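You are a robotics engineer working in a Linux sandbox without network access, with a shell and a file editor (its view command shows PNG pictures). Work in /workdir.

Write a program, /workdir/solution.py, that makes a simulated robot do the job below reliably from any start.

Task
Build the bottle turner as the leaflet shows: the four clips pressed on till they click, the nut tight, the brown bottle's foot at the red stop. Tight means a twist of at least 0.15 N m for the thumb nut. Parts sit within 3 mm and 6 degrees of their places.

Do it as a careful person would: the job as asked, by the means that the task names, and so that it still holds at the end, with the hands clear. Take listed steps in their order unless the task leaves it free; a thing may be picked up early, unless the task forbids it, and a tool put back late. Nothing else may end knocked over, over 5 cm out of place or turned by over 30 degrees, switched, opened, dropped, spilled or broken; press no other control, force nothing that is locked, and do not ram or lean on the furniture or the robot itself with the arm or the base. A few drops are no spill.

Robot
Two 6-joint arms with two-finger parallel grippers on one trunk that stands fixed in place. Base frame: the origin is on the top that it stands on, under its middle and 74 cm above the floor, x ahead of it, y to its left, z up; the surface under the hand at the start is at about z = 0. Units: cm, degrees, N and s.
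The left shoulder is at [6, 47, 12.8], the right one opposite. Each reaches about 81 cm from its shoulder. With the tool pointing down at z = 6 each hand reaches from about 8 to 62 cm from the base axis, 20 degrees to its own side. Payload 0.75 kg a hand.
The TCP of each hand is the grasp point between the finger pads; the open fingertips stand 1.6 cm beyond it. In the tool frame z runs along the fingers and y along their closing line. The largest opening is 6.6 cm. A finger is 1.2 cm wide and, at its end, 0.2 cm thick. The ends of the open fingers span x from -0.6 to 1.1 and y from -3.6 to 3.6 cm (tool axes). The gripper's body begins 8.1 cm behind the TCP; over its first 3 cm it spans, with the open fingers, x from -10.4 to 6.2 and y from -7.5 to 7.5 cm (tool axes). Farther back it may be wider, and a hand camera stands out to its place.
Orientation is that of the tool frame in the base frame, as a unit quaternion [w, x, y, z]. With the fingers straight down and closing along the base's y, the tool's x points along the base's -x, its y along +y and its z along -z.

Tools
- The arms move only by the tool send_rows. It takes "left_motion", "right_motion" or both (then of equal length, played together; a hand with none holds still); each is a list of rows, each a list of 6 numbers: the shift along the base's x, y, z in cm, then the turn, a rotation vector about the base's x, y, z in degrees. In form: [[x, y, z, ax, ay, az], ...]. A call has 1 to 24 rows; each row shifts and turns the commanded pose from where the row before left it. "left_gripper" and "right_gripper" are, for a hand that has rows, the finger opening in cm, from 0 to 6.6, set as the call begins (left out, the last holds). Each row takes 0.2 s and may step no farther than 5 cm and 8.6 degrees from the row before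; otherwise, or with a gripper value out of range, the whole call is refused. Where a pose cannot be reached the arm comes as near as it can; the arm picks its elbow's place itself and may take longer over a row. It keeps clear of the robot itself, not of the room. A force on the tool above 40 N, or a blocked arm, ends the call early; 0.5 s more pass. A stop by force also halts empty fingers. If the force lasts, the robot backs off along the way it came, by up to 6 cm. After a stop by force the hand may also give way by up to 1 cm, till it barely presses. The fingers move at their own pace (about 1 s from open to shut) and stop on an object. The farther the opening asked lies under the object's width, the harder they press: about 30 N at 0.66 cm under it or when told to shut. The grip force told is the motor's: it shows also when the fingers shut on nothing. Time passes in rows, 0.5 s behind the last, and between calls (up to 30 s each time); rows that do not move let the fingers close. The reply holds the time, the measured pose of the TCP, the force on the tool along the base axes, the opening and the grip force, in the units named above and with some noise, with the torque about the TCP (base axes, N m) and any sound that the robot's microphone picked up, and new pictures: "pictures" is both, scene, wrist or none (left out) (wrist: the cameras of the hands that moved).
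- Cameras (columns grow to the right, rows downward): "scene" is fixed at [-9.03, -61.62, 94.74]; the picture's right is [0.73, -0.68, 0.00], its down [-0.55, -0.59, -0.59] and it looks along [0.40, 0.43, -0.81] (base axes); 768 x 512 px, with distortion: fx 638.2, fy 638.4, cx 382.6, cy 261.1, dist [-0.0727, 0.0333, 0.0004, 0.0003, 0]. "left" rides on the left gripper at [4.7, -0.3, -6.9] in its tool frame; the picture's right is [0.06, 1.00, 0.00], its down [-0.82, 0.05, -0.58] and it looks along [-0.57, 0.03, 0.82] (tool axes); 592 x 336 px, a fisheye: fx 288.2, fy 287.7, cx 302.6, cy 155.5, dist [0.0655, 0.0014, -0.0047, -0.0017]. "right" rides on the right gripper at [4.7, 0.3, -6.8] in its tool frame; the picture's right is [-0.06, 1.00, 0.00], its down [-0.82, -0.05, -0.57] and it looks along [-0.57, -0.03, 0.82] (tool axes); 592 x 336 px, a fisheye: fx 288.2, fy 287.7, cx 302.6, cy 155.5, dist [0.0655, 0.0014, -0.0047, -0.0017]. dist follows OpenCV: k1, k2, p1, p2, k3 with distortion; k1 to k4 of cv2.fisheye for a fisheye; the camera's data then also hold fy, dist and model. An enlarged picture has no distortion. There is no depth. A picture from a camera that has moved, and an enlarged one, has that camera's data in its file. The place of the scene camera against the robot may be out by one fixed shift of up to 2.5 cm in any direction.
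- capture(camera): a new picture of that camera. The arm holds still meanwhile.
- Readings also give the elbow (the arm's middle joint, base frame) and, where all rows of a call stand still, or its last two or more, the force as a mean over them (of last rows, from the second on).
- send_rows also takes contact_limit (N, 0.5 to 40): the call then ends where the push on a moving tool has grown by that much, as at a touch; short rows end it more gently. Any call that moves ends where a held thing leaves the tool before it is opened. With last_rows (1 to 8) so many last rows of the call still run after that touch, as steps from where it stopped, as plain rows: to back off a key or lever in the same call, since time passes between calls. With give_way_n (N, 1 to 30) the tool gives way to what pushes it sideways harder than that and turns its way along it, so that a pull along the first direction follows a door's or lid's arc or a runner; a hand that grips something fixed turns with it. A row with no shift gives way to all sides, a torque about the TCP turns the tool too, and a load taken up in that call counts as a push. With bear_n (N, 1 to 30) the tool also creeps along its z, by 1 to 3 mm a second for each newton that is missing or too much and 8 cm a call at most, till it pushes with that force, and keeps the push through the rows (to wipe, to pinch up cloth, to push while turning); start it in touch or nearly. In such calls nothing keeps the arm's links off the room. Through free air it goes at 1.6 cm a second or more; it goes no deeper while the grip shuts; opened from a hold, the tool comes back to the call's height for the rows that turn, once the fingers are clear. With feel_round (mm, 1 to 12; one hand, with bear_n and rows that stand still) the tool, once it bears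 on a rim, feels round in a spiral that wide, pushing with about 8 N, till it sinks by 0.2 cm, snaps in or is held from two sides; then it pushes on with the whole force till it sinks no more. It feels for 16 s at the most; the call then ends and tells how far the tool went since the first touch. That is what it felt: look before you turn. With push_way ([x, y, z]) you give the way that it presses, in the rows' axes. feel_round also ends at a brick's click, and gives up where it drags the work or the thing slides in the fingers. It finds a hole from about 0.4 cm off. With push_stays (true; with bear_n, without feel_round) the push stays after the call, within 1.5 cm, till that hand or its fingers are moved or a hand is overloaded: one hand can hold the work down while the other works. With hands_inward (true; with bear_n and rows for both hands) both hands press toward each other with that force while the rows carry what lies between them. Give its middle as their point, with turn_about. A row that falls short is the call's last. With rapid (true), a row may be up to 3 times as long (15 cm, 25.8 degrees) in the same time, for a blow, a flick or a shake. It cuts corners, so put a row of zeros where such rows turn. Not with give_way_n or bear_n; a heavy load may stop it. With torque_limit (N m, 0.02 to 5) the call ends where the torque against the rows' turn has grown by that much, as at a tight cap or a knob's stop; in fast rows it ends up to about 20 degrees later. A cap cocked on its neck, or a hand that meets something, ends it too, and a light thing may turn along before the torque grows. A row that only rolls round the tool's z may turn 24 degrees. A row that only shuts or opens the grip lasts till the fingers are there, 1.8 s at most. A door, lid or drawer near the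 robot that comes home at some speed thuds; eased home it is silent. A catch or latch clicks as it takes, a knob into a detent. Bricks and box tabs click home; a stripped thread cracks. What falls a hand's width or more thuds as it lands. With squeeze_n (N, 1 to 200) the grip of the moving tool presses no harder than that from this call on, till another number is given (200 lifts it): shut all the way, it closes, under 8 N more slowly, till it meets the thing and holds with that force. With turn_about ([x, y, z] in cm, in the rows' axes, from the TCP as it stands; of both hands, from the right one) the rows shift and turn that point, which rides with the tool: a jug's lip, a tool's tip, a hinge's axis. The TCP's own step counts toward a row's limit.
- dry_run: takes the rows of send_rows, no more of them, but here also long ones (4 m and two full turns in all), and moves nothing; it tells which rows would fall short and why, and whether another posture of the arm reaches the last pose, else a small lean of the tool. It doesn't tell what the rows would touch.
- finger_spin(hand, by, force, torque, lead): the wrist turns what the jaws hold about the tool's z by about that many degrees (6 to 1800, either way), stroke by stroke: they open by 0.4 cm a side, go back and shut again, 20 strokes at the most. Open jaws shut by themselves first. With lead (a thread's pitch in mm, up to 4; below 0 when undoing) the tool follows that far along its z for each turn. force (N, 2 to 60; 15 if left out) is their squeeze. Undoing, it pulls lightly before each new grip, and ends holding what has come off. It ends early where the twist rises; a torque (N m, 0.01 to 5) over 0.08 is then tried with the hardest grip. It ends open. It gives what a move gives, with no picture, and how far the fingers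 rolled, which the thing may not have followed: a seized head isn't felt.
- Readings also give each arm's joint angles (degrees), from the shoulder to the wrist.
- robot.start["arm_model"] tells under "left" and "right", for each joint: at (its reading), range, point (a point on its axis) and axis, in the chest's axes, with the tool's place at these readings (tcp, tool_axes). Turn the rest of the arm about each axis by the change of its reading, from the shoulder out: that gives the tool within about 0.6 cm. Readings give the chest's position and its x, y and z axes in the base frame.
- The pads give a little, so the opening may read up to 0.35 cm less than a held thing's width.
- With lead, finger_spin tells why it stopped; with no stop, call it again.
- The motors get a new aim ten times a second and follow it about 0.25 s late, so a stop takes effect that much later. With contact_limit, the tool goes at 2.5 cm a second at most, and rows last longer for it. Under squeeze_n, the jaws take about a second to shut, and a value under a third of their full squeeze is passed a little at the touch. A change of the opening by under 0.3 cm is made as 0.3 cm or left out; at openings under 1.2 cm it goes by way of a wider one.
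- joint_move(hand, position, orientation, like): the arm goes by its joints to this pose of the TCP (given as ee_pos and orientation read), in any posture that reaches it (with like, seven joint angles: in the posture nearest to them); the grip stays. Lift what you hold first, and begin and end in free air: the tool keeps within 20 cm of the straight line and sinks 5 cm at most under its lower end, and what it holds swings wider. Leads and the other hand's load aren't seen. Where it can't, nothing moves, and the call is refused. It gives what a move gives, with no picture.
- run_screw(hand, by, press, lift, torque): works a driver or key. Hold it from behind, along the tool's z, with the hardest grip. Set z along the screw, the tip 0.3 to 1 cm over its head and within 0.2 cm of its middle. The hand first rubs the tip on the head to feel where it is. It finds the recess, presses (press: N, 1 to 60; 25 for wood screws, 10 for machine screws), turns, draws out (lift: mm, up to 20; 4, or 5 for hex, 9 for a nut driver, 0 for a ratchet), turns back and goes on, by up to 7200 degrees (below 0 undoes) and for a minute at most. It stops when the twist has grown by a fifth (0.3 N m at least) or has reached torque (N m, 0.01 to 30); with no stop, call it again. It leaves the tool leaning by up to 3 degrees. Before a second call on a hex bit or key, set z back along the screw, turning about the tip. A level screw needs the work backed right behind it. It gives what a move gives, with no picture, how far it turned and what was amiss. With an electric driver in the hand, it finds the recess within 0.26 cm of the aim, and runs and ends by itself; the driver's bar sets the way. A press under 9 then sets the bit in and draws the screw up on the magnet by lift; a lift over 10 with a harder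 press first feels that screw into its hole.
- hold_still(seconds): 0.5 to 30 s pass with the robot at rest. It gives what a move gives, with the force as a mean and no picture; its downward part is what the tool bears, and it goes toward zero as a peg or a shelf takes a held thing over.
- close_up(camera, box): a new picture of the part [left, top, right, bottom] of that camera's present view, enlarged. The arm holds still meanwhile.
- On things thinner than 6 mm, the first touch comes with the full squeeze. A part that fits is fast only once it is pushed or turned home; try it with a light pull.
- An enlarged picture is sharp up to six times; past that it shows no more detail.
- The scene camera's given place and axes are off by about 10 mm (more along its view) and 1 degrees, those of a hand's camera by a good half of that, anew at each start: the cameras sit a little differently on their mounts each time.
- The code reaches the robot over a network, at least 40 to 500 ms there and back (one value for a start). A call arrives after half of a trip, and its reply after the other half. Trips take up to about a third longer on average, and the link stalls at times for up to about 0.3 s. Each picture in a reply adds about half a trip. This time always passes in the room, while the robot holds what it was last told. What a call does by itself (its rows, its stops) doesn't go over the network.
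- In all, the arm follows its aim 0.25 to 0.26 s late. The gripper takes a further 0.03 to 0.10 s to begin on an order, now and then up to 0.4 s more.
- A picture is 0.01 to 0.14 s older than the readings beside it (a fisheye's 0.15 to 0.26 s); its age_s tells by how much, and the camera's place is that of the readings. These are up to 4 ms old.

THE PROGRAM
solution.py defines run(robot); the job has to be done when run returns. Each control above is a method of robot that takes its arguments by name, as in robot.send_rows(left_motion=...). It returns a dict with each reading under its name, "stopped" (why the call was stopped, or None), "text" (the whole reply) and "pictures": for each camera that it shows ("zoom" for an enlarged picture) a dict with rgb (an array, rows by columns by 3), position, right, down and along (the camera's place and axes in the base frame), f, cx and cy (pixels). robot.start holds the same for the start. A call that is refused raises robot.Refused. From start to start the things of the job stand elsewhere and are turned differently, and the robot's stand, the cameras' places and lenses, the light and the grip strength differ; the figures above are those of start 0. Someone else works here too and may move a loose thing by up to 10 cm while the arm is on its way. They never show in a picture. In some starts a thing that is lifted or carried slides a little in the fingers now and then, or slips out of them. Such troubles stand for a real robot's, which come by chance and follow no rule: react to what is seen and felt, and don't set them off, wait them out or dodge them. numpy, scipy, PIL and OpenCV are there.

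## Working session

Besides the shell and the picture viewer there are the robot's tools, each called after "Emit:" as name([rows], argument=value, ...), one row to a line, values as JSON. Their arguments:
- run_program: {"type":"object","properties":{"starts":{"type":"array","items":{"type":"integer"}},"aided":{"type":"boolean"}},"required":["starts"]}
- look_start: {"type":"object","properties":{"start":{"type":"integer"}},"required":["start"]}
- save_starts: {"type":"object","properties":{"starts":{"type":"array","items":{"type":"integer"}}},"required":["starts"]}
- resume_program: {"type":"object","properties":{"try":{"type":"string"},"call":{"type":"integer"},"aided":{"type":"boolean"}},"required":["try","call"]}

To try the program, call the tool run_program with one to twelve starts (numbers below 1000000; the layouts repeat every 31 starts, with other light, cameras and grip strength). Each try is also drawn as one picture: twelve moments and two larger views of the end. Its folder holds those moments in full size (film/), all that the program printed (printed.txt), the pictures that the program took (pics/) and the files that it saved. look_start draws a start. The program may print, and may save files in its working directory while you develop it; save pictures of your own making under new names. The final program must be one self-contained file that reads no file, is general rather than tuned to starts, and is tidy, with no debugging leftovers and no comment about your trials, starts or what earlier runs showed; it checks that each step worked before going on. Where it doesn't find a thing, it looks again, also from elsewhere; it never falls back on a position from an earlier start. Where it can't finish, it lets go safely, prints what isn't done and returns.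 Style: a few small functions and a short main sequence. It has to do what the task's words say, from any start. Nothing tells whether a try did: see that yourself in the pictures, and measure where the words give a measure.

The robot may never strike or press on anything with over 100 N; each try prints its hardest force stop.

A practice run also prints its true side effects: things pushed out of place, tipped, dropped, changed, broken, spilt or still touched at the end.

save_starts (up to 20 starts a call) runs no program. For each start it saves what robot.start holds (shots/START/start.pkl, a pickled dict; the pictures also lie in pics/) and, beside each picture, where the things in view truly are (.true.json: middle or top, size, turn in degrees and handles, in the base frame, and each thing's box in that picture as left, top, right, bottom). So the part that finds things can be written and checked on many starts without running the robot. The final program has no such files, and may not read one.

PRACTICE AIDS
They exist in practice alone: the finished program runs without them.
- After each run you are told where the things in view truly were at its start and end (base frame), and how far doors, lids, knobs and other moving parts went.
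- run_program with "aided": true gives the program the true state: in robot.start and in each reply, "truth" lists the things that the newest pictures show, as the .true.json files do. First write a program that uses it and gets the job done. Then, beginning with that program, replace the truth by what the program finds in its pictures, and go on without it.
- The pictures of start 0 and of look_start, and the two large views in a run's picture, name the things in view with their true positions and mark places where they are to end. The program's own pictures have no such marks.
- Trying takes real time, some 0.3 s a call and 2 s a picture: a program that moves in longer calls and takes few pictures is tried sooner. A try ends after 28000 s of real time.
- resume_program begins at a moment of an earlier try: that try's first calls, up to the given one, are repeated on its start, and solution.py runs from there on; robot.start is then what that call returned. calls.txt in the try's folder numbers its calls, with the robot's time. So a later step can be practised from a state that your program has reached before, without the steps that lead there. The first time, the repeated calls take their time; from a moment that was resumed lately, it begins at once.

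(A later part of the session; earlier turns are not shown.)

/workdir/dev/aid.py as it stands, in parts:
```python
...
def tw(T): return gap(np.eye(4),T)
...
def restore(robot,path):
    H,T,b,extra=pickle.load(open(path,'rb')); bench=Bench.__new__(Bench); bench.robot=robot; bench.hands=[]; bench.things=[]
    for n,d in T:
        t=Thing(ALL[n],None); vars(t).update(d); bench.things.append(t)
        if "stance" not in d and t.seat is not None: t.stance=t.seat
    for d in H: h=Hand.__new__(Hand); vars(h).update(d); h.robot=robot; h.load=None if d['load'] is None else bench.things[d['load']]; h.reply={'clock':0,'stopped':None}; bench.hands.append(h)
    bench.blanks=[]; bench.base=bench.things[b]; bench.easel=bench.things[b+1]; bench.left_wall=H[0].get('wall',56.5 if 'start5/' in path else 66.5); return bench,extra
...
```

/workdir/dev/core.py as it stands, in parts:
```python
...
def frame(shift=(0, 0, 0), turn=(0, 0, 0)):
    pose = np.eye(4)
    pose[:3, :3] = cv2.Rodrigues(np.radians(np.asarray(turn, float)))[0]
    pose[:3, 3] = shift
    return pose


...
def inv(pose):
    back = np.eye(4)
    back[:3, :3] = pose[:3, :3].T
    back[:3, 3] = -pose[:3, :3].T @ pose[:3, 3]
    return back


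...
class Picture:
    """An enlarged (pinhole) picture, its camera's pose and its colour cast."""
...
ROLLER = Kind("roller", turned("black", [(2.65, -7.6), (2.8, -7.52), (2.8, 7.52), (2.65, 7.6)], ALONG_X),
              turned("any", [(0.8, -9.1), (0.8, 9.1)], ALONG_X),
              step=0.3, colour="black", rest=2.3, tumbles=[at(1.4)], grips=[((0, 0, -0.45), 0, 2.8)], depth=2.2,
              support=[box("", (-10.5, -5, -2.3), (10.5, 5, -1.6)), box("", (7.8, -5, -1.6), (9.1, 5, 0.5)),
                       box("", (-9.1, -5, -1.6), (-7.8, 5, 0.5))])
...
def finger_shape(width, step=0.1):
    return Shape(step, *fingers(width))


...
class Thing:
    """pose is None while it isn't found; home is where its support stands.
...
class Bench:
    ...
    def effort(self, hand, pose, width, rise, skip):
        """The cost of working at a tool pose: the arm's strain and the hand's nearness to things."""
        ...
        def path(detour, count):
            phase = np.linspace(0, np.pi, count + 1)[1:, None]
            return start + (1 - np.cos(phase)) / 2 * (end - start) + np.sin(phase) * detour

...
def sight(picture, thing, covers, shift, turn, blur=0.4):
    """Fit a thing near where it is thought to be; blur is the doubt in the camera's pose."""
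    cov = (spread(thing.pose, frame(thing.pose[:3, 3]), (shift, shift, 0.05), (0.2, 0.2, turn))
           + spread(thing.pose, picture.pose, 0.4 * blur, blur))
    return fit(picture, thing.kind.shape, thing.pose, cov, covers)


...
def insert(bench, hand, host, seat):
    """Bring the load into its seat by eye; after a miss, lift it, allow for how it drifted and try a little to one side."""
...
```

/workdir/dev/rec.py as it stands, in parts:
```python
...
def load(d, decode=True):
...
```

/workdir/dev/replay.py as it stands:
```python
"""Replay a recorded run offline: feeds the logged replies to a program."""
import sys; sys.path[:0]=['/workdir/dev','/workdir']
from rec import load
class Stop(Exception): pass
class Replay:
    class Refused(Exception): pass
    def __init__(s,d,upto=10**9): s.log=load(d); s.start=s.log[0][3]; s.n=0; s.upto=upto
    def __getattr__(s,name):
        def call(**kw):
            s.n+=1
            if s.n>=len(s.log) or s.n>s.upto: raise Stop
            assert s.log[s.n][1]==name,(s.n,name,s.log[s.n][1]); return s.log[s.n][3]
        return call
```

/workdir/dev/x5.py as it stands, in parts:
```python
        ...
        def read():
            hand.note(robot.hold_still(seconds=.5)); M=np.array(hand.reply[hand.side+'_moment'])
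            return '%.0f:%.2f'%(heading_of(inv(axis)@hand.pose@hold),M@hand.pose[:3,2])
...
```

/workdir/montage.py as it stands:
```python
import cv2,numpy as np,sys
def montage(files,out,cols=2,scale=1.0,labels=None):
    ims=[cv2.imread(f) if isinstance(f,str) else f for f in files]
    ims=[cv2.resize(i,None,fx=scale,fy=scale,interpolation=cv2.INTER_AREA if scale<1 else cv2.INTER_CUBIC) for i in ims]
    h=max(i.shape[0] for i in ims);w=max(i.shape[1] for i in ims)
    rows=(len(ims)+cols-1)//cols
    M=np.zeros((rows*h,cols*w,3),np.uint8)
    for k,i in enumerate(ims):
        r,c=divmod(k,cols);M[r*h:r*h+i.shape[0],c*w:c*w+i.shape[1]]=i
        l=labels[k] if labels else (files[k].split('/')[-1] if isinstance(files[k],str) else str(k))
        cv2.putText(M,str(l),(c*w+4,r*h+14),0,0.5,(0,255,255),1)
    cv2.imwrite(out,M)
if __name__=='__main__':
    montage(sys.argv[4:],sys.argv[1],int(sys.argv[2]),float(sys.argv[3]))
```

```bash
cd /workdir; awk '/== take roller/{n++} n>=2' runs/066_start336/out.txt | grep -v "^base\|SAVED" | sed -E 's/ +/ /g' | cut -c1-140 | head -90
```

```text
== take roller left cost 0.5 lean 0 2.8 4.4 [53.69 41.33 2.3 ] 471.7 292
see 0.81 0.80 717 [-0.61 -0.37 0.14 -0.26 0.09 0.43]
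 settle 1 [-0.09 0.12 -0.05]
see 0.89 0.88 796 [ 0.02 -0.05 0.06 -0.01 -0.01 -0.01]
 settle 1 [-0.09 0.07 -0.13]
 settle 1 [ 0.02 0.02 -0.05]
grip 2.69 [ 0.02 0.03 0.05 0.08 -0.02 0.03]
== insert roller effort 0.0 301
held 0.73 0.73 863 [-0.02 -0.02 -0.15 -0.04 0.09 -0.47] 
 hover [-0.07 0.05 4.17 0.13 0.12 -0.01]
held 0.76 0.77 862 [-0.02 0. -0. 0.04 -0.02 0. ] 
 hover [-0.15 0.01 3.29 -0.08 0.08 0.13]
held 0.76 0.77 860 [-0.02 -0. -0. 0.04 -0.02 0. ] 
 hover [-0.03 0.09 2.75 -0.12 0.08 0.13]
 settle 0 [-0.09 -0.01 -0.1 ]
 sink 0 [ 0.03 0.06 2.36 0.24 -0.2 -0.18] [4.9, -6.3, 0.6] 
 sink 0 [-0.01 0.08 2.04 0.15 -0.13 -0.18] [0.8, -1.2, 2.9] 
 sink 0 [ 0.01 0.09 1.82 0.42 -0.34 -0.02] [3.1, -0.7, 4.6] 
 sink 0 [ 0.02 0.07 1.72 0.33 -0.27 -0.02] [-1.6, 5.5, 3.3] 
 sink 4 [-0.04 0.01 1.13 0.06 -0.06 -0.01] [-3.2, 5.7, 0.7] 
 sink 0 [ 0.12 0.15 0.72 0.26 -0.36 -0.33] [1.3, 0.8, 5.3] 
 sink 0 [ 0.17 0.17 0.61 0.44 -0.5 -0.33] [1.1, -0.5, 4.8] 
 sink 4 [-0.06 -0.04 0.09 -0. -0.14 -0.16] [-0.4, 0.6, 4.2] 
 sink 0 [ 0.05 0.12 -0.02 0.5 -0.25 -0.32] [-0.3, 3.1, 4.3] 
 sink 4 [ 0.06 0.09 -0.21 0.5 -0.25 -0.32] [2.0, -0.1, 12.1] 
 sink 0 [ 0.06 0.1 -0.21 0.27 -0.35 -0.16] [0.6, -2.4, 12.0] 
 sink 4 [ 0.06 0.11 -0.2 0.69 -0.55 -0.07] [-4.8, 7.8, 8.5] 
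 sink 8 [ 0.06 0.13 -0.21 0.51 -0.41 0. ] [-6.7, 10.5, 9.5] 
held 0.42 0.78 817 [ 0.01 -0.03 0.27 -0.08 -2.18 1.38] [ -0.05 -0.3 0.39 -13.16 3.71 1.15]
in [ 0.34 0.06 -0.06 0.44 -16.16 -0.35] [0. 0. 0.]
 hover [-0.15 -0.02 4. 0.02 -0.33 -0.64]
held 0.78 0.77 994 [-0.04 0. -0.02 -0.01 0.04 0.03] 
 hover [-0.12 0.04 3.37 0.01 0.21 0.09]
held 0.77 0.78 1005 [-0.02 0. -0. -0.02 -0.05 -0.01] 
 hover [-0.13 -0.03 2.59 -0.14 0.15 -0.04]
 settle 0 [0.01 0.04 0.06]
 sink 0 [-0.01 -0.11 2.13 -0.09 -0.01 0.21] [4.8, -8.3, -0.8] 
 sink 0 [ 0.02 -0.05 1.84 0.18 -0.23 0.18] [-2.3, 1.8, 2.7] 
 sink 0 [-0.03 -0.03 1.66 0.18 -0.06 0.34] [-3.0, 7.7, 3.2] 
 sink 0 [ 0.02 -0.01 1.38 0.27 -0.13 0.33] [2.3, -1.7, 4.7] 
 sink 0 [ 0.03 0.01 0.93 0.46 -0.29 0.4 ] [1.4, -0.8, 4.8] 
 sink 0 [ 0.11 0.08 0.74 0.25 -0.14 0.18] [-1.8, 2.8, 2.1] 
 sink 0 [ 0.06 0.04 0.53 0.25 -0.14 0.18] [1.8, -2.2, 4.1] 
 sink 0 [ 0.04 0.06 0.36 0.27 -0.3 0.18] [1.7, -0.9, 4.4] 
 sink 0 [ 0.02 0.03 0.23 0.29 -0.29 0.34] [-0.8, 1.0, 3.3] 
 sink 4 [ 0. -0.01 -0.38 0.16 -0.07 0.2 ] [-3.1, 5.5, 2.9] 
 sink 0 [ 0. -0.01 -0.38 0.16 -0.07 0.2 ] [-1.0, 1.9, 6.6] 
 sink 4 [ 0.01 0.02 -0.39 0.27 -0.14 0.35] [-2.7, 3.7, 10.6] 
 sink 8 [ 0.05 0.07 -0.36 0.29 -0.29 0.35] [-7.3, 11.3, 9.0] 
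held 0.41 0.81 1024 [-0.03 -0.04 0.19 -0.24 -5.57 0.95] [ 0.05 0.03 0.41 -9.35 2.48 0.79]
in [ -0.21 -0.03 -0.13 0.32 -15.39 0.06] [-0.01 -0.17 0. ]
 hover [-0.03 -0.14 4.15 0.05 -0.22 0.15]
held 0.84 0.84 1077 [-0. 0. 0. -0.01 -0.04 0.01] 
 hover [-0.05 0.04 3.29 0.05 0.09 -0.09]
held 0.86 0.85 1064 [ 0. 0. -0. -0.01 0.06 0. ] 
 hover [ 0.05 -0.02 2.59 -0.19 -0.04 0.08]
 settle 0 [0.03 0.11 0.06]
 sink 0 [-0.02 0.04 2.29 0.12 -0.01 0. ] [7.2, -15.3, -3.3] 
 sink 0 [-0.02 0.1 1.99 0.16 0.1 -0.1 ] [-1.0, 3.2, 2.4] 
 sink 0 [-0.01 0.12 1.82 0.29 -0.04 -0.3 ] [0.6, -0.5, 4.4] 
 sink 0 [ 0. 0.14 1.67 0.29 -0.04 -0.3 ] [0.3, -0.9, 4.5] 
 sink 4 [ 0.04 0.03 0.94 -0.02 -0.18 0.06] [1.6, -2.6, 3.9] 
 sink 0 [ 0.03 0.09 0.75 0.14 -0.17 0.01] [-0.1, 2.7, 3.4] 
 sink 0 [0. 0.07 0.58 0.29 0.03 0.05] [1.5, -2.1, 3.8] 
 sink 0 [-0.03 0.02 0.34 0.37 -0.04 0.03] [1.7, -1.8, 3.8] 
 sink 0 [ 0.04 0.14 0.26 0.36 -0.06 -0.04] [-5.7, 11.3, 1.3] 
 sink 4 [ 0.09 0.04 -0.39 0.11 -0.43 0.13] [1.2, -3.5, 6.7] 
 sink 0 [ 0.05 0.05 -0.39 0.37 -0.14 0.3 ] [1.5, -2.0, 6.1] 
 sink 4 [ 0.03 0.06 -0.41 0.55 -0.04 0.08] [2.9, -7.3, 14.0] 
 sink 8 [ 0.03 0.08 -0.41 0.48 -0.13 0.1 ] [1.1, -3.5, 12.1] 
held 0.43 0.72 1062 [-0.08 -0.05 0.19 -0.45 -2.57 1.28] [ 0.04 0.03 0.44 -12.52 3.14 1.07]
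in [ -0.13 0.03 -0.15 0.37 -15.58 -0.12] [ 0. -0.07 0. ]
 hover [ 0.05 0.05 4.19 0.12 -0.05 0.2 ]
held 0.77 0.77 1005 [ 0. 0. -0. -0.01 0.03 0.03] 
 hover [ 0.17 -0.04 3.31 0.01 0.04 -0.35]
held 0.77 0.77 1004 [-0. 0. 0. 0. -0.07 -0.01] 
 hover [ 0.06 -0.02 2.7 -0.16 0.24 -0.01]
 settle 0 [-0.02 -0.06 -0.05]
 sink 0 [-0.08 -0.04 2.34 -0.21 0.52 0.17] [-2.3, 2.5, 1.5] 
 sink 0 [-0.03 -0.01 2.07 -0.02 0.1 0.29] [8.2, -15.9, -4.7] 
 sink 0 [-0.05 0.04 1.93 0.3 -0.08 0.18] [1.1, 0.8, 3.6] 
 sink 4 [-0.06 -0.08 1.06 -0.37 -0.13 -0.15] [-0.8, 4.5, 1.1] 
 sink 0 [ 0.06 0.11 0.68 0.44 -0.58 -0.02] [0.4, -1.0, 4.1] 
 sink 0 [ 0. 0.04 0.49 0.31 -0.16 0.01] [-1.6, 6.0, 2.1] 
 sink 0 [-0.01 0.01 0.18 0.09 0.07 0.19] [-3.5, 7.2, 3.1] 
 sink 0 [ 0. 0.04 0. 0.38 -0.15 0.17] [2.0, -4.0, 4.6] 
 sink 0 [ 0. 0.05 -0.02 0.38 -0.15 0.17] [0.8, -1.0, 7.7] 
 sink 4 [ 0.04 0.14 -0.12 0.62 -0.46 -0.18] [1.9, -2.6, 12.8] 
 sink 8 [ 0.18 0.19 -0.19 0.31 -1.07 0.17] [-5.0, 13.4, 8.1] 
held 0.37 0.64 997 [-0.08 -0.03 0.06 -0.58 -1.41 1.18] [ 0.03 -0.01 0.34 -12.26 2.74 1.23]
```

```bash
cd /workdir/dev; cat > c18.py <<'E'
import glob,re,collections
st=collections.defaultdict(list)
for f in sorted(glob.glob('../runs/05[458]*/out.txt'))+sorted(glob.glob('../runs/06[26]*/out.txt')):
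    t=open(f).read(); j=re.findall(r'JUDGE.*',t)
    if not j or 'Not done' in t: continue
    n=int(f.split('start')[1].split('/')[0]); b=re.findall(r'bloc \S+ y\S+ t(\d+)',j[0]); 
    st[n%31].append('%d:%s/%d'%(n,''.join(b),len(re.findall('== take bottle',t))))
for k in sorted(st): print(k,' '.join(st[k]),end=' | ')
E
python3 c18.py
```

```text
0 155:0041/1 | 1 156:2000/1 | 2 157:2300/1 | 3 158:0014/2 | 4 159:4010/1 | 5 160:0024/1 | 6 161:0403/2 161:0100/1 | 7 162:0041/2 | 8 163:0440/2 318:0440/1 | 9 164:0444/1 319:0000/2 | 10 165:0200/1 320:3100/2 | 11 166:0104/1 | 12 136:2000/1 167:4000/1 322:4020/1 | 13 137:1244/2 168:0040/2 | 14 138:0104/1 | 15 139:0014/1 | 16 140:0020/1 202:0320/1 | 17 141:0014/1 172:0004/1 203:0001/1 327:0003/1 | 18 142:2014/2 328:0000/1 | 19 143:0002/2 205:1004/1 | 20 144:0000/2 330:0200/2 | 21 145:1002/2 176:3001/2 300:0004/1 | 22 146:0300/1 301:0434/1 332:0240/2 | 23 147:0021/1 | 24 148:0003/1 | 25 149:0024/2 180:1004/1 335:4004/1 | 26 150:4430/1 | 27 151:0302/1 | 28 152:0030/2 338:0024/2 | 29 153:0200/1 | 30 154:0001/1 340:0002/1 | 
```

```bash
cd /workdir/dev; python3 - <<'E'
import glob,os,cv2,sys
sys.path.insert(0,'/workdir')
from montage import montage
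fs=[f for f in sorted(glob.glob('/workdir/runs/066_start336/pics/*zoom.png')) if 265<=int(os.path.basename(f).split('_')[0])<=350]
print([os.path.basename(f)[:3] for f in fs])
fs=[f for f in fs][:]
sel=fs[2:4]+fs[6:12]
montage([cv2.imread(f) for f in sel],'/workdir/tmp/m.png',4,.7,[os.path.basename(f)[:-9] for f in sel])
E
grep -E "^== (insert|take) roller|^in |^final" ../runs/066_start336/out.txt | tail -22 | head -9 | cut -c1-110
```

```text
['269', '272', '278', '280', '288', '290', '292', '309', '312', '314', '327', '330', '333', '335', '344', '346', '348']
in [ 0.08  0.02 -0.02  0.46 -1.44  0.11] [-0.09 -0.06 -0.  ]
final 1.00 0.81 137 [-0.12  0.02 -0.08 -0.   -0.18  0.05] 0.81 
== take roller left cost 0.4 lean 0 2.8 4.4 [47.19 39.6   2.3 ] 330.9 237
== insert roller effort 0.1 249
in [  1.69   0.01   0.33   0.29 -16.19  -0.4 ] [0. 0. 0.]
in [-0.3   0.1  -0.04  0.4   0.02 -0.14] [-0.2 -0.3  0. ]
final 0.98 0.92 888 [-0.16  0.08 -0.13 -1.85  0.45  0.04] 0.93 
== take roller left cost 0.5 lean 0 2.8 4.4 [53.69 41.33  2.3 ] 471.7 292
== insert roller effort 0.0 301
```

View /workdir/tmp/m.png

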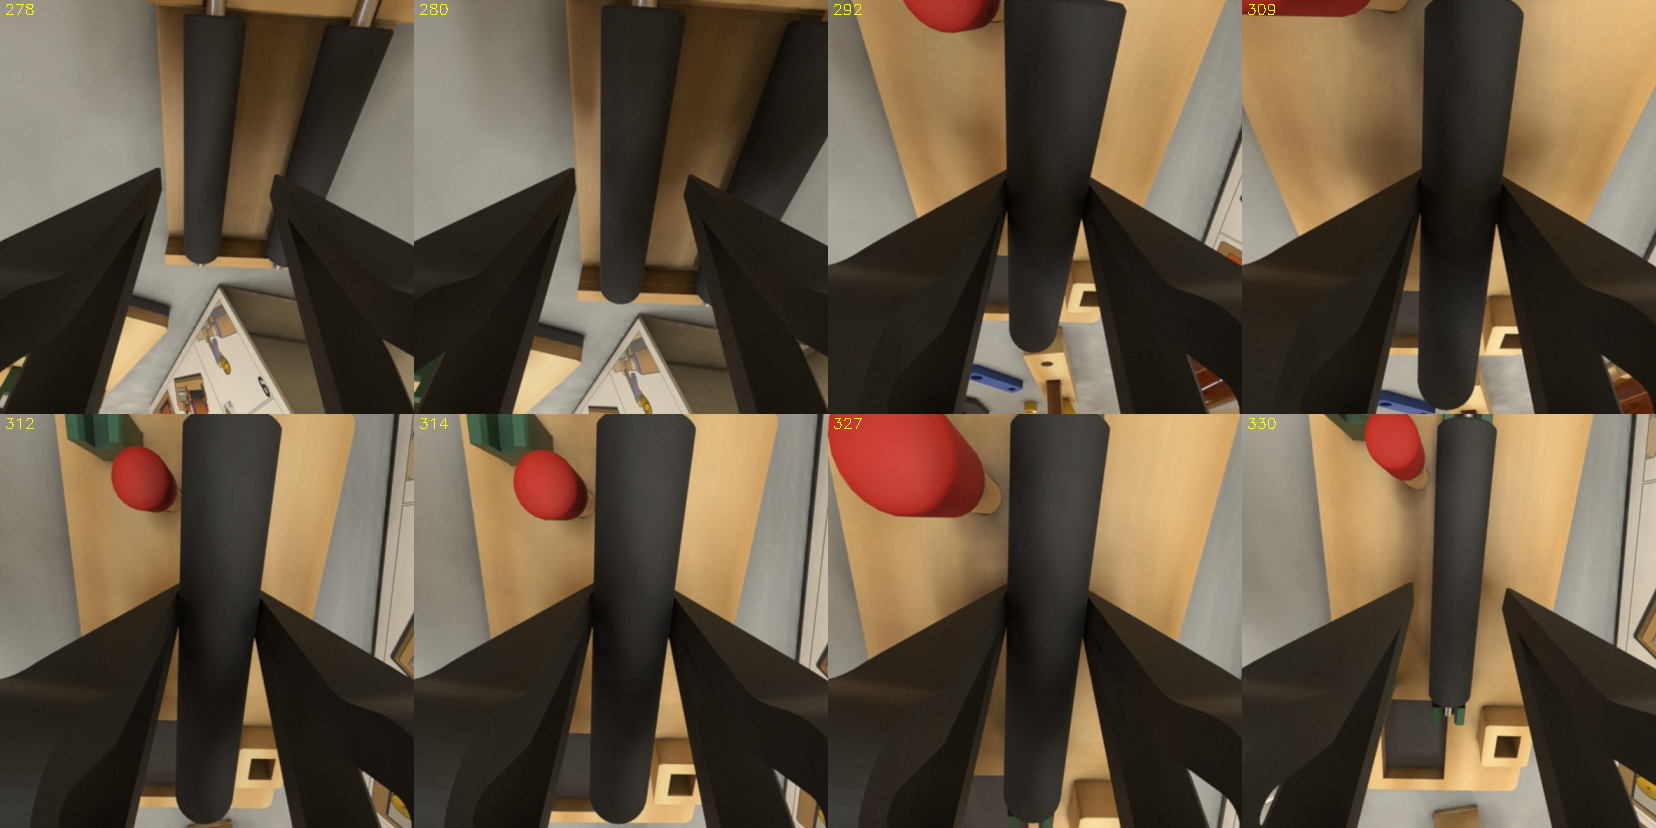

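```bash
cd /workdir; awk '/== take roller/{n++} n==1' runs/066_start336/out.txt | grep -E "^(see|grip|held|base|in |final)|hover" | sed -E 's/ +/ /g' | cut -c1-110; grep -E "^calib" runs/066_start336/out.txt | cut -c1-200; cd dev; cat > c19.py <<'E'
import glob,re,numpy as np,collections
R=[]
for f in sorted(glob.glob('../runs/05[458]*/out.txt'))+sorted(glob.glob('../runs/06[256]*/out.txt'))+sorted(glob.glob('../runs/04[69]*/out.txt')):
    t=open(f).read()
    for m in re.finditer(r'== insert roller effort.*?(?=\n== (?:take|set|insert|press|tighten)|\Z)',t,re.S):
        i=[np.array(x.split(),float) for x in re.findall(r'^in \[(.*?)\]',m.group(0),re.M)]
        if len(i)>1: print(f.split('/')[2],[(x[0],x[2],x[4]) for x in np.array(i).tolist()])
        elif i: R.append(i[0])
R=np.array(R); print(len(R),R.mean(0).round(2),R.std(0).round(2),np.histogram(R[:,0],np.arange(-.3,.31,.05))[0])
E
python3 c19.py
```

```text
see 0.83 0.83 721 [-0.3 -0.16 0.16 -0.14 0.06 0.18]
see 0.89 0.88 818 [-0.01 -0.06 0.03 -0.08 -0.01 0.05]
grip 2.69 [-0.06 -0.08 0.05 0.1 -0.02 0.11]
held 0.74 0.74 871 [-0.03 0.09 -0.08 0.13 -0.07 -0.27] 
base 0.99 0.99 0.22 0.07 [0.03 0.15 0.07 0.01 0.03 0.26]
 hover [-0.08 -0.05 4.13 0.08 0.03 -0.01]
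held 0.75 0.82 870 [-0.02 -0. -0. 0.05 -0.01 0.01] [-0.38 -1.49 0.03 -0.24 0.27 -0.03]
base 0.98 0.98 0.25 0.07 [ 0.01 -0.03 0.17 -0.11 -0.03 0.05]
 hover [-0.18 -0.05 3.13 0.16 -0.17 0.01]
held 0.75 0.76 868 [-0.03 -0. 0. 0.05 0.02 0.01] 
base 0.97 0.97 0.25 0.06 [-0. 0.04 0.12 -0.08 -0.01 0.03]
 hover [-0.17 0.03 2.59 -0.16 0.2 -0.09]
held 0.42 0.83 883 [ 0.02 -0.05 -0.25 -0.1 -3.63 -2.94] [ -0.34 -1.54 0.27 -12. 2.72 -3.18]
base 0.94 0.94 0.20 0.06 [ 0.06 0.01 0.16 -0.11 -0.07 0.07]
in [ 1.69 0.01 0.33 0.29 -16.19 -0.4 ] [0. 0. 0.]
 hover [-0.09 0.15 4.21 0.16 -0.2 0.39]
held 0.88 0.87 1045 [-0.04 -0. -0.01 0. 0.1 -0.01] 
base 0.98 0.98 0.28 0.04 [-0.06 0.06 0.1 0.08 0.04 -0.1 ]
 hover [-0.29 0.15 3.34 0.01 -0.1 -0.44]
held 0.90 0.89 1031 [-0.02 0. 0. -0.01 0.07 0.01] 
base 0.97 0.97 0.32 0.04 [ 0.05 -0.07 0.12 -0.08 -0.06 -0.02]
 hover [-0.36 0.13 2.69 0.08 0.12 -0.12]
held 0.88 0.87 1029 [ 0. -0. 0. 0.01 0.19 -0.02] 
base 1.00 1.00 0.13 0.06 [-0. 0.01 0.15 -0.08 -0.02 0.04]
in [-0.3 0.1 -0.04 0.4 0.02 -0.14] [-0.2 -0.3 0. ]
base 0.99 0.97 0.46 0.04 [-0.02 -0.04 0.17 -0.14 -0.08 -0.14]
final 0.98 0.92 888 [-0.16 0.08 -0.13 -1.85 0.45 0.04] 0.93 
calib [  36.55    4.19 -104.11   -0.37   -0.42    0.18   -0.36   -0.8     0.05    0.12   -0.04   -0.04   -0.85    1.03    1.01] [4.  1.2 1.2 4.8 1.5 1.1]
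066_start336 [(1.69, 0.33, -16.19), (-0.3, -0.04, 0.02)]
066_start336 [(0.34, -0.06, -16.16), (-0.21, -0.13, -15.39), (-0.13, -0.15, -15.58), (0.25, 0.09, -15.05)]
166 [ 0.07  0.04 -0.02  0.16  0.11  0.01] [0.06 0.04 0.02 0.16 0.07 0.09] [ 0  0  0  0  4 18 43 47 33 18  3  0]
```

```bash
cd /workdir/dev; cat refit.py | cut -c1-240; cat rec.py | cut -c1-200 | head -30; grep -E "^scan" ../runs/066_start336/out.txt | head -7
```

```text
"""refit.py RUN : replay a run offline with the present code, to write fits.pkl (works while the call sequence is the same)"""
import sys,os; sys.path.insert(0,'/workdir/dev')
import drive,aid
from replay import Replay,Stop
run=sys.argv[1]; os.makedirs('/workdir/tmp/replay',exist_ok=True); os.chdir('/workdir/tmp/replay')
R=Replay('/workdir/runs/'+run,int(sys.argv[3]) if len(sys.argv)>3 else 10**9); state=None
if len(sys.argv)>2 and sys.argv[2]!='0':
    state=run+'/state_%s.pkl'%sys.argv[2]; n=int(sys.argv[2]); k=[e[0] for e in R.log].index(n); R.n=k
    R.start=[e[3] for e in R.log[:k+1] if 'right_ee_pos' in e[3]][-1]
aid.Rec.dump=lambda *a:None
try: drive.go(R,state)
except (Stop,AssertionError): pass
os.system('cp fits.pkl /workdir/runs/%s/'%run)
import pickle, time, numpy as np
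class Rec:
    """Records every call and reply into log.pkl."""
    def __init__(s, robot):
        s.r=robot; s.start=robot.start; s.Refused=robot.Refused; s.n=0; s.f=open('log.pkl','wb'); s.dump('start',{},robot.start,0)
    def dump(s,name,kw,rep,dt):
        import cv2
        rep=dict(rep); pics={}
        for c,p in (rep.get('pictures') or {}).items():
            q=dict(p); q['rgb']=cv2.imencode('.png',np.ascontiguousarray(p['rgb']),[cv2.IMWRITE_PNG_COMPRESSION,1])[1]; pics[c]=q
        rep['pictures']=pics
        pickle.dump((s.n,name,kw,rep,dt),s.f); s.f.flush()
    def __getattr__(s,name):
        def call(**kw):
            t=time.time(); rep=getattr(s.r,name)(**kw); s.n+=1; s.dump(name,kw,rep,time.time()-t); return rep
        return call
def load(d, decode=True):
    import cv2
    out=[]
    with open(d+'/log.pkl','rb') as f:
        while True:
            try: e=pickle.load(f)
            except Exception: break
            if decode:
                for p in e[3]['pictures'].values(): p['rgb']=cv2.imdecode(p['rgb'],1)
            out.append(e)
    return out
scan left 66.5 [0, 0, 0, 0, 0, 0, 0, 51, 0, 78, 79, 80, 66, 75, 72, 75, 73]
scan right 66.5 [0, 81, 79, 79, 98, 80, 0, 51, 48, 78, 79, 80, 66, 75, 72, 75, 73]
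scan left 66.5 [0, 81, 79, 79, 98, 80, 0, 64, 54, 82, 79, 80, 66, 75, 72, 75, 73]
scan right 66.5 [84, 81, 79, 79, 98, 80, 43, 64, 54, 82, 79, 80, 66, 75, 72, 75, 73]
scan left 66.5 [84, 81, 79, 79, 98, 80, 43, 64, 54, 82, 79, 80, 79, 81, 72, 75, 77]
scan right 66.5 [84, 81, 79, 79, 98, 80, 97, 64, 54, 82, 79, 80, 79, 81, 72, 75, 77]
scan left 66.5 [84, 81, 79, 79, 98, 80, 97, 64, 54, 82, 79, 80, 79, 81, 82, 76, 77]
```

```bash
cd /workdir/dev; cat > c20.py <<'E'
from aid import *
from rec import load
run='../runs/066_start336'; log={e[0]:e for e in load(run)}
def fits():
    f=open(run+'/fits.pkl','rb')
    while True:
        try: yield pickle.load(f)
        except EOFError: return
F=[r for r in fits() if r[1]=='roller']
bench,_=restore(None,run+'/state_237.pkl'); h=bench.hands[0]
ims=[]
for n in sorted({r[0] for r in F if r[0]<258 or 292<r[0]<308}):
    r=[x for x in F if x[0]==n]; r=max(r,key=lambda x:x[4]) if n<237 else r[0]
    if r[4]<.45: continue
    data=log[n][3]['pictures']['zoom']; pic=Picture(data,r[2],r[5]); w=[e[3]['left_gripper_width'] for k,e in log.items() if k<n and 'left_gripper_width' in e[3]][-1]
    cov=[(finger_shape(round(w,1)),r[2]@inv(h.mount))]; out=[]
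    for s in (-2.4,-1.6,-.8,0,.8,1.6,2.4):
        P=r[3]@frame((s,0,0)); g=sight(pic,Thing(ROLLER,P),cov+([(ROLLER.support.shape,P)] if n<237 else []),.35,5); out.append('%.2f@%+.1f'%(g.score,(inv(r[3])@g.pose)[0,3]))
    print(n,tw(r[3])[[0,1,5]],'%.2f'%r[4],' '.join(out))
    if n<237: ims.append(data['rgb'][...,::-1].copy())
from montage import montage
montage(ims[:3],'/workdir/tmp/m.png',3,.9)
E
python3 c20.py
```

```text
34 [ 46.93  37.5  102.76] 0.63 0.54@-1.9 0.59@-0.0 0.61@-0.0 0.61@+0.0 0.59@+0.1 0.58@+0.1 0.48@+1.8
37 [ 31.31 -26.45  89.21] 0.49 0.50@-2.3 0.50@-1.3 0.50@-0.5 0.51@+0.0 0.49@+0.1 0.47@+0.8 0.41@+2.3
40 [ 47.12  37.45 102.16] 0.64 0.51@-1.7 0.63@-0.1 0.66@-0.1 0.63@-0.0 0.62@+0.0 0.63@+0.1 0.50@+1.9
46 [ 47.06  37.51 102.  ] 0.56 0.44@-2.1 0.55@-0.1 0.56@-0.1 0.55@-0.1 0.54@+0.1 0.53@+0.3 0.42@+1.8
56 [ 53.31  38.63 106.31] 0.52 0.42@-2.8 0.50@-0.3 0.52@-0.1 0.54@+0.1 0.56@+0.3 0.55@+0.4 0.54@+0.6
59 [ 54.24  43.86 100.97] 0.91 0.78@-2.0 0.83@-1.5 0.79@-0.9 0.78@-0.3 0.00@+0.8 0.00@+1.6 0.00@+2.4
243 [ 46.89  39.44 102.1 ] 0.83 0.89@-2.0 0.88@-2.0 0.84@-1.0 0.83@-0.2 0.84@+0.5 0.82@+1.4 0.82@+2.1
245 [ 46.88  39.38 102.15] 0.88 0.89@-1.9 0.94@-1.7 0.94@-1.7 0.94@-1.6 0.88@+0.6 0.87@+1.3 0.86@+2.1
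252 [  38.44    8.73 -104.34] 0.74 0.71@-2.2 0.73@-1.4 0.74@-0.6 0.74@+0.1 0.84@+1.7 0.86@+1.8 0.84@+1.9
254 [  38.35    8.99 -104.23] 0.75 0.71@-2.2 0.72@-1.4 0.74@-0.6 0.76@+0.2 0.84@+1.6 0.86@+1.7 0.84@+1.9
256 [  38.38    9.09 -104.19] 0.75 0.74@-2.2 0.73@-1.4 0.74@-0.7 0.76@+0.1 0.83@+1.6 0.87@+1.7 0.84@+1.8
295 [ 53.08  40.95 102.05] 0.80 0.87@-2.3 0.86@-2.3 0.80@-1.9 0.79@-0.2 0.81@+0.5 0.78@+1.3 0.78@+2.2
297 [ 53.1   40.9  102.04] 0.88 0.90@-2.2 0.93@-1.9 0.93@-1.9 0.86@-0.2 0.88@+0.6 0.87@+1.3 0.86@+2.1
305 [  33.32   10.16 -103.67] 0.73 0.72@-2.1 0.72@-1.4 0.73@-0.7 0.73@+0.1 0.82@+1.9 0.81@+2.0 0.80@+2.2
307 [  33.38   10.25 -104.11] 0.76 0.73@-2.2 0.75@-1.4 0.75@-0.7 0.77@+0.2 0.85@+1.9 0.84@+2.0 0.82@+2.1
```

View /workdir/tmp/m.png

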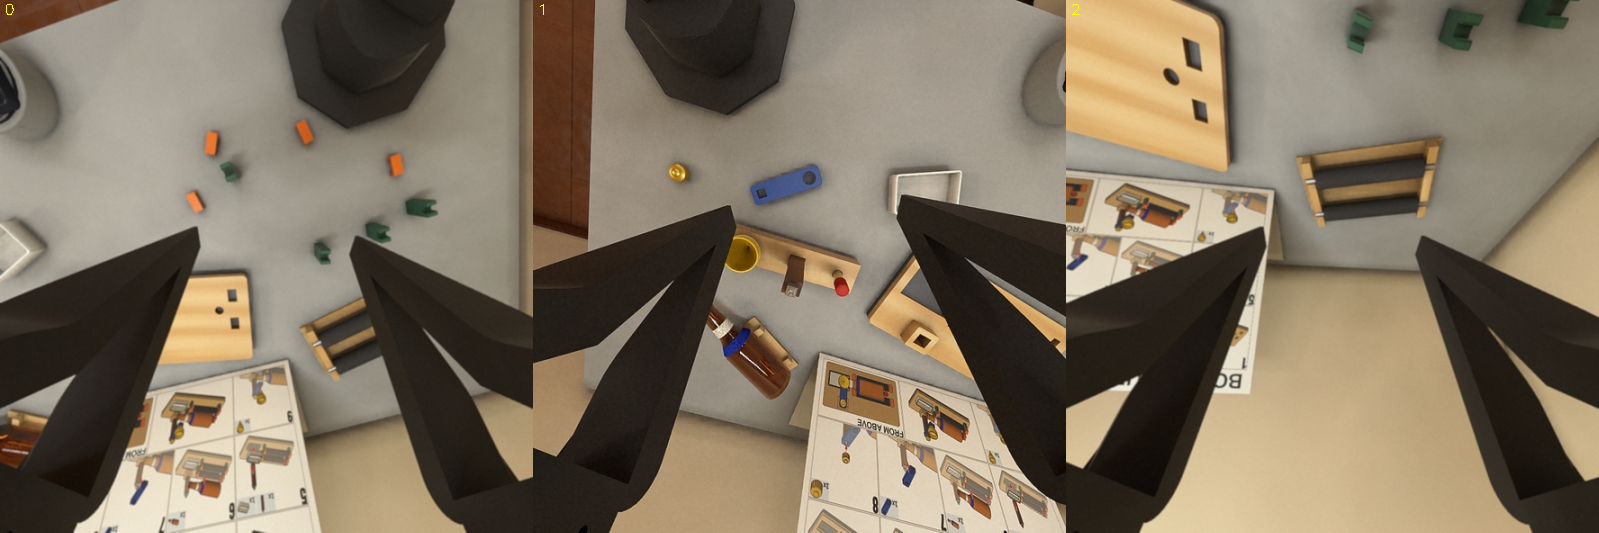

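```bash
cd /workdir; wc -l src/*.py; ls
```

```text
  177 src/a_geometry.py
  203 src/b_vision.py
  107 src/c_parts.py
  134 src/d_arm.py
   33 src/e_find.py
  129 src/f_hand.py
  158 src/g_bench.py
  162 src/h_survey.py
  489 src/i_work.py
   60 src/j_main.py
 1652 total
build.py
dev
devsol.sh
final.py
montage.py
pics
runs
shots
solution.py
src
start0
tmp
truth.py
```

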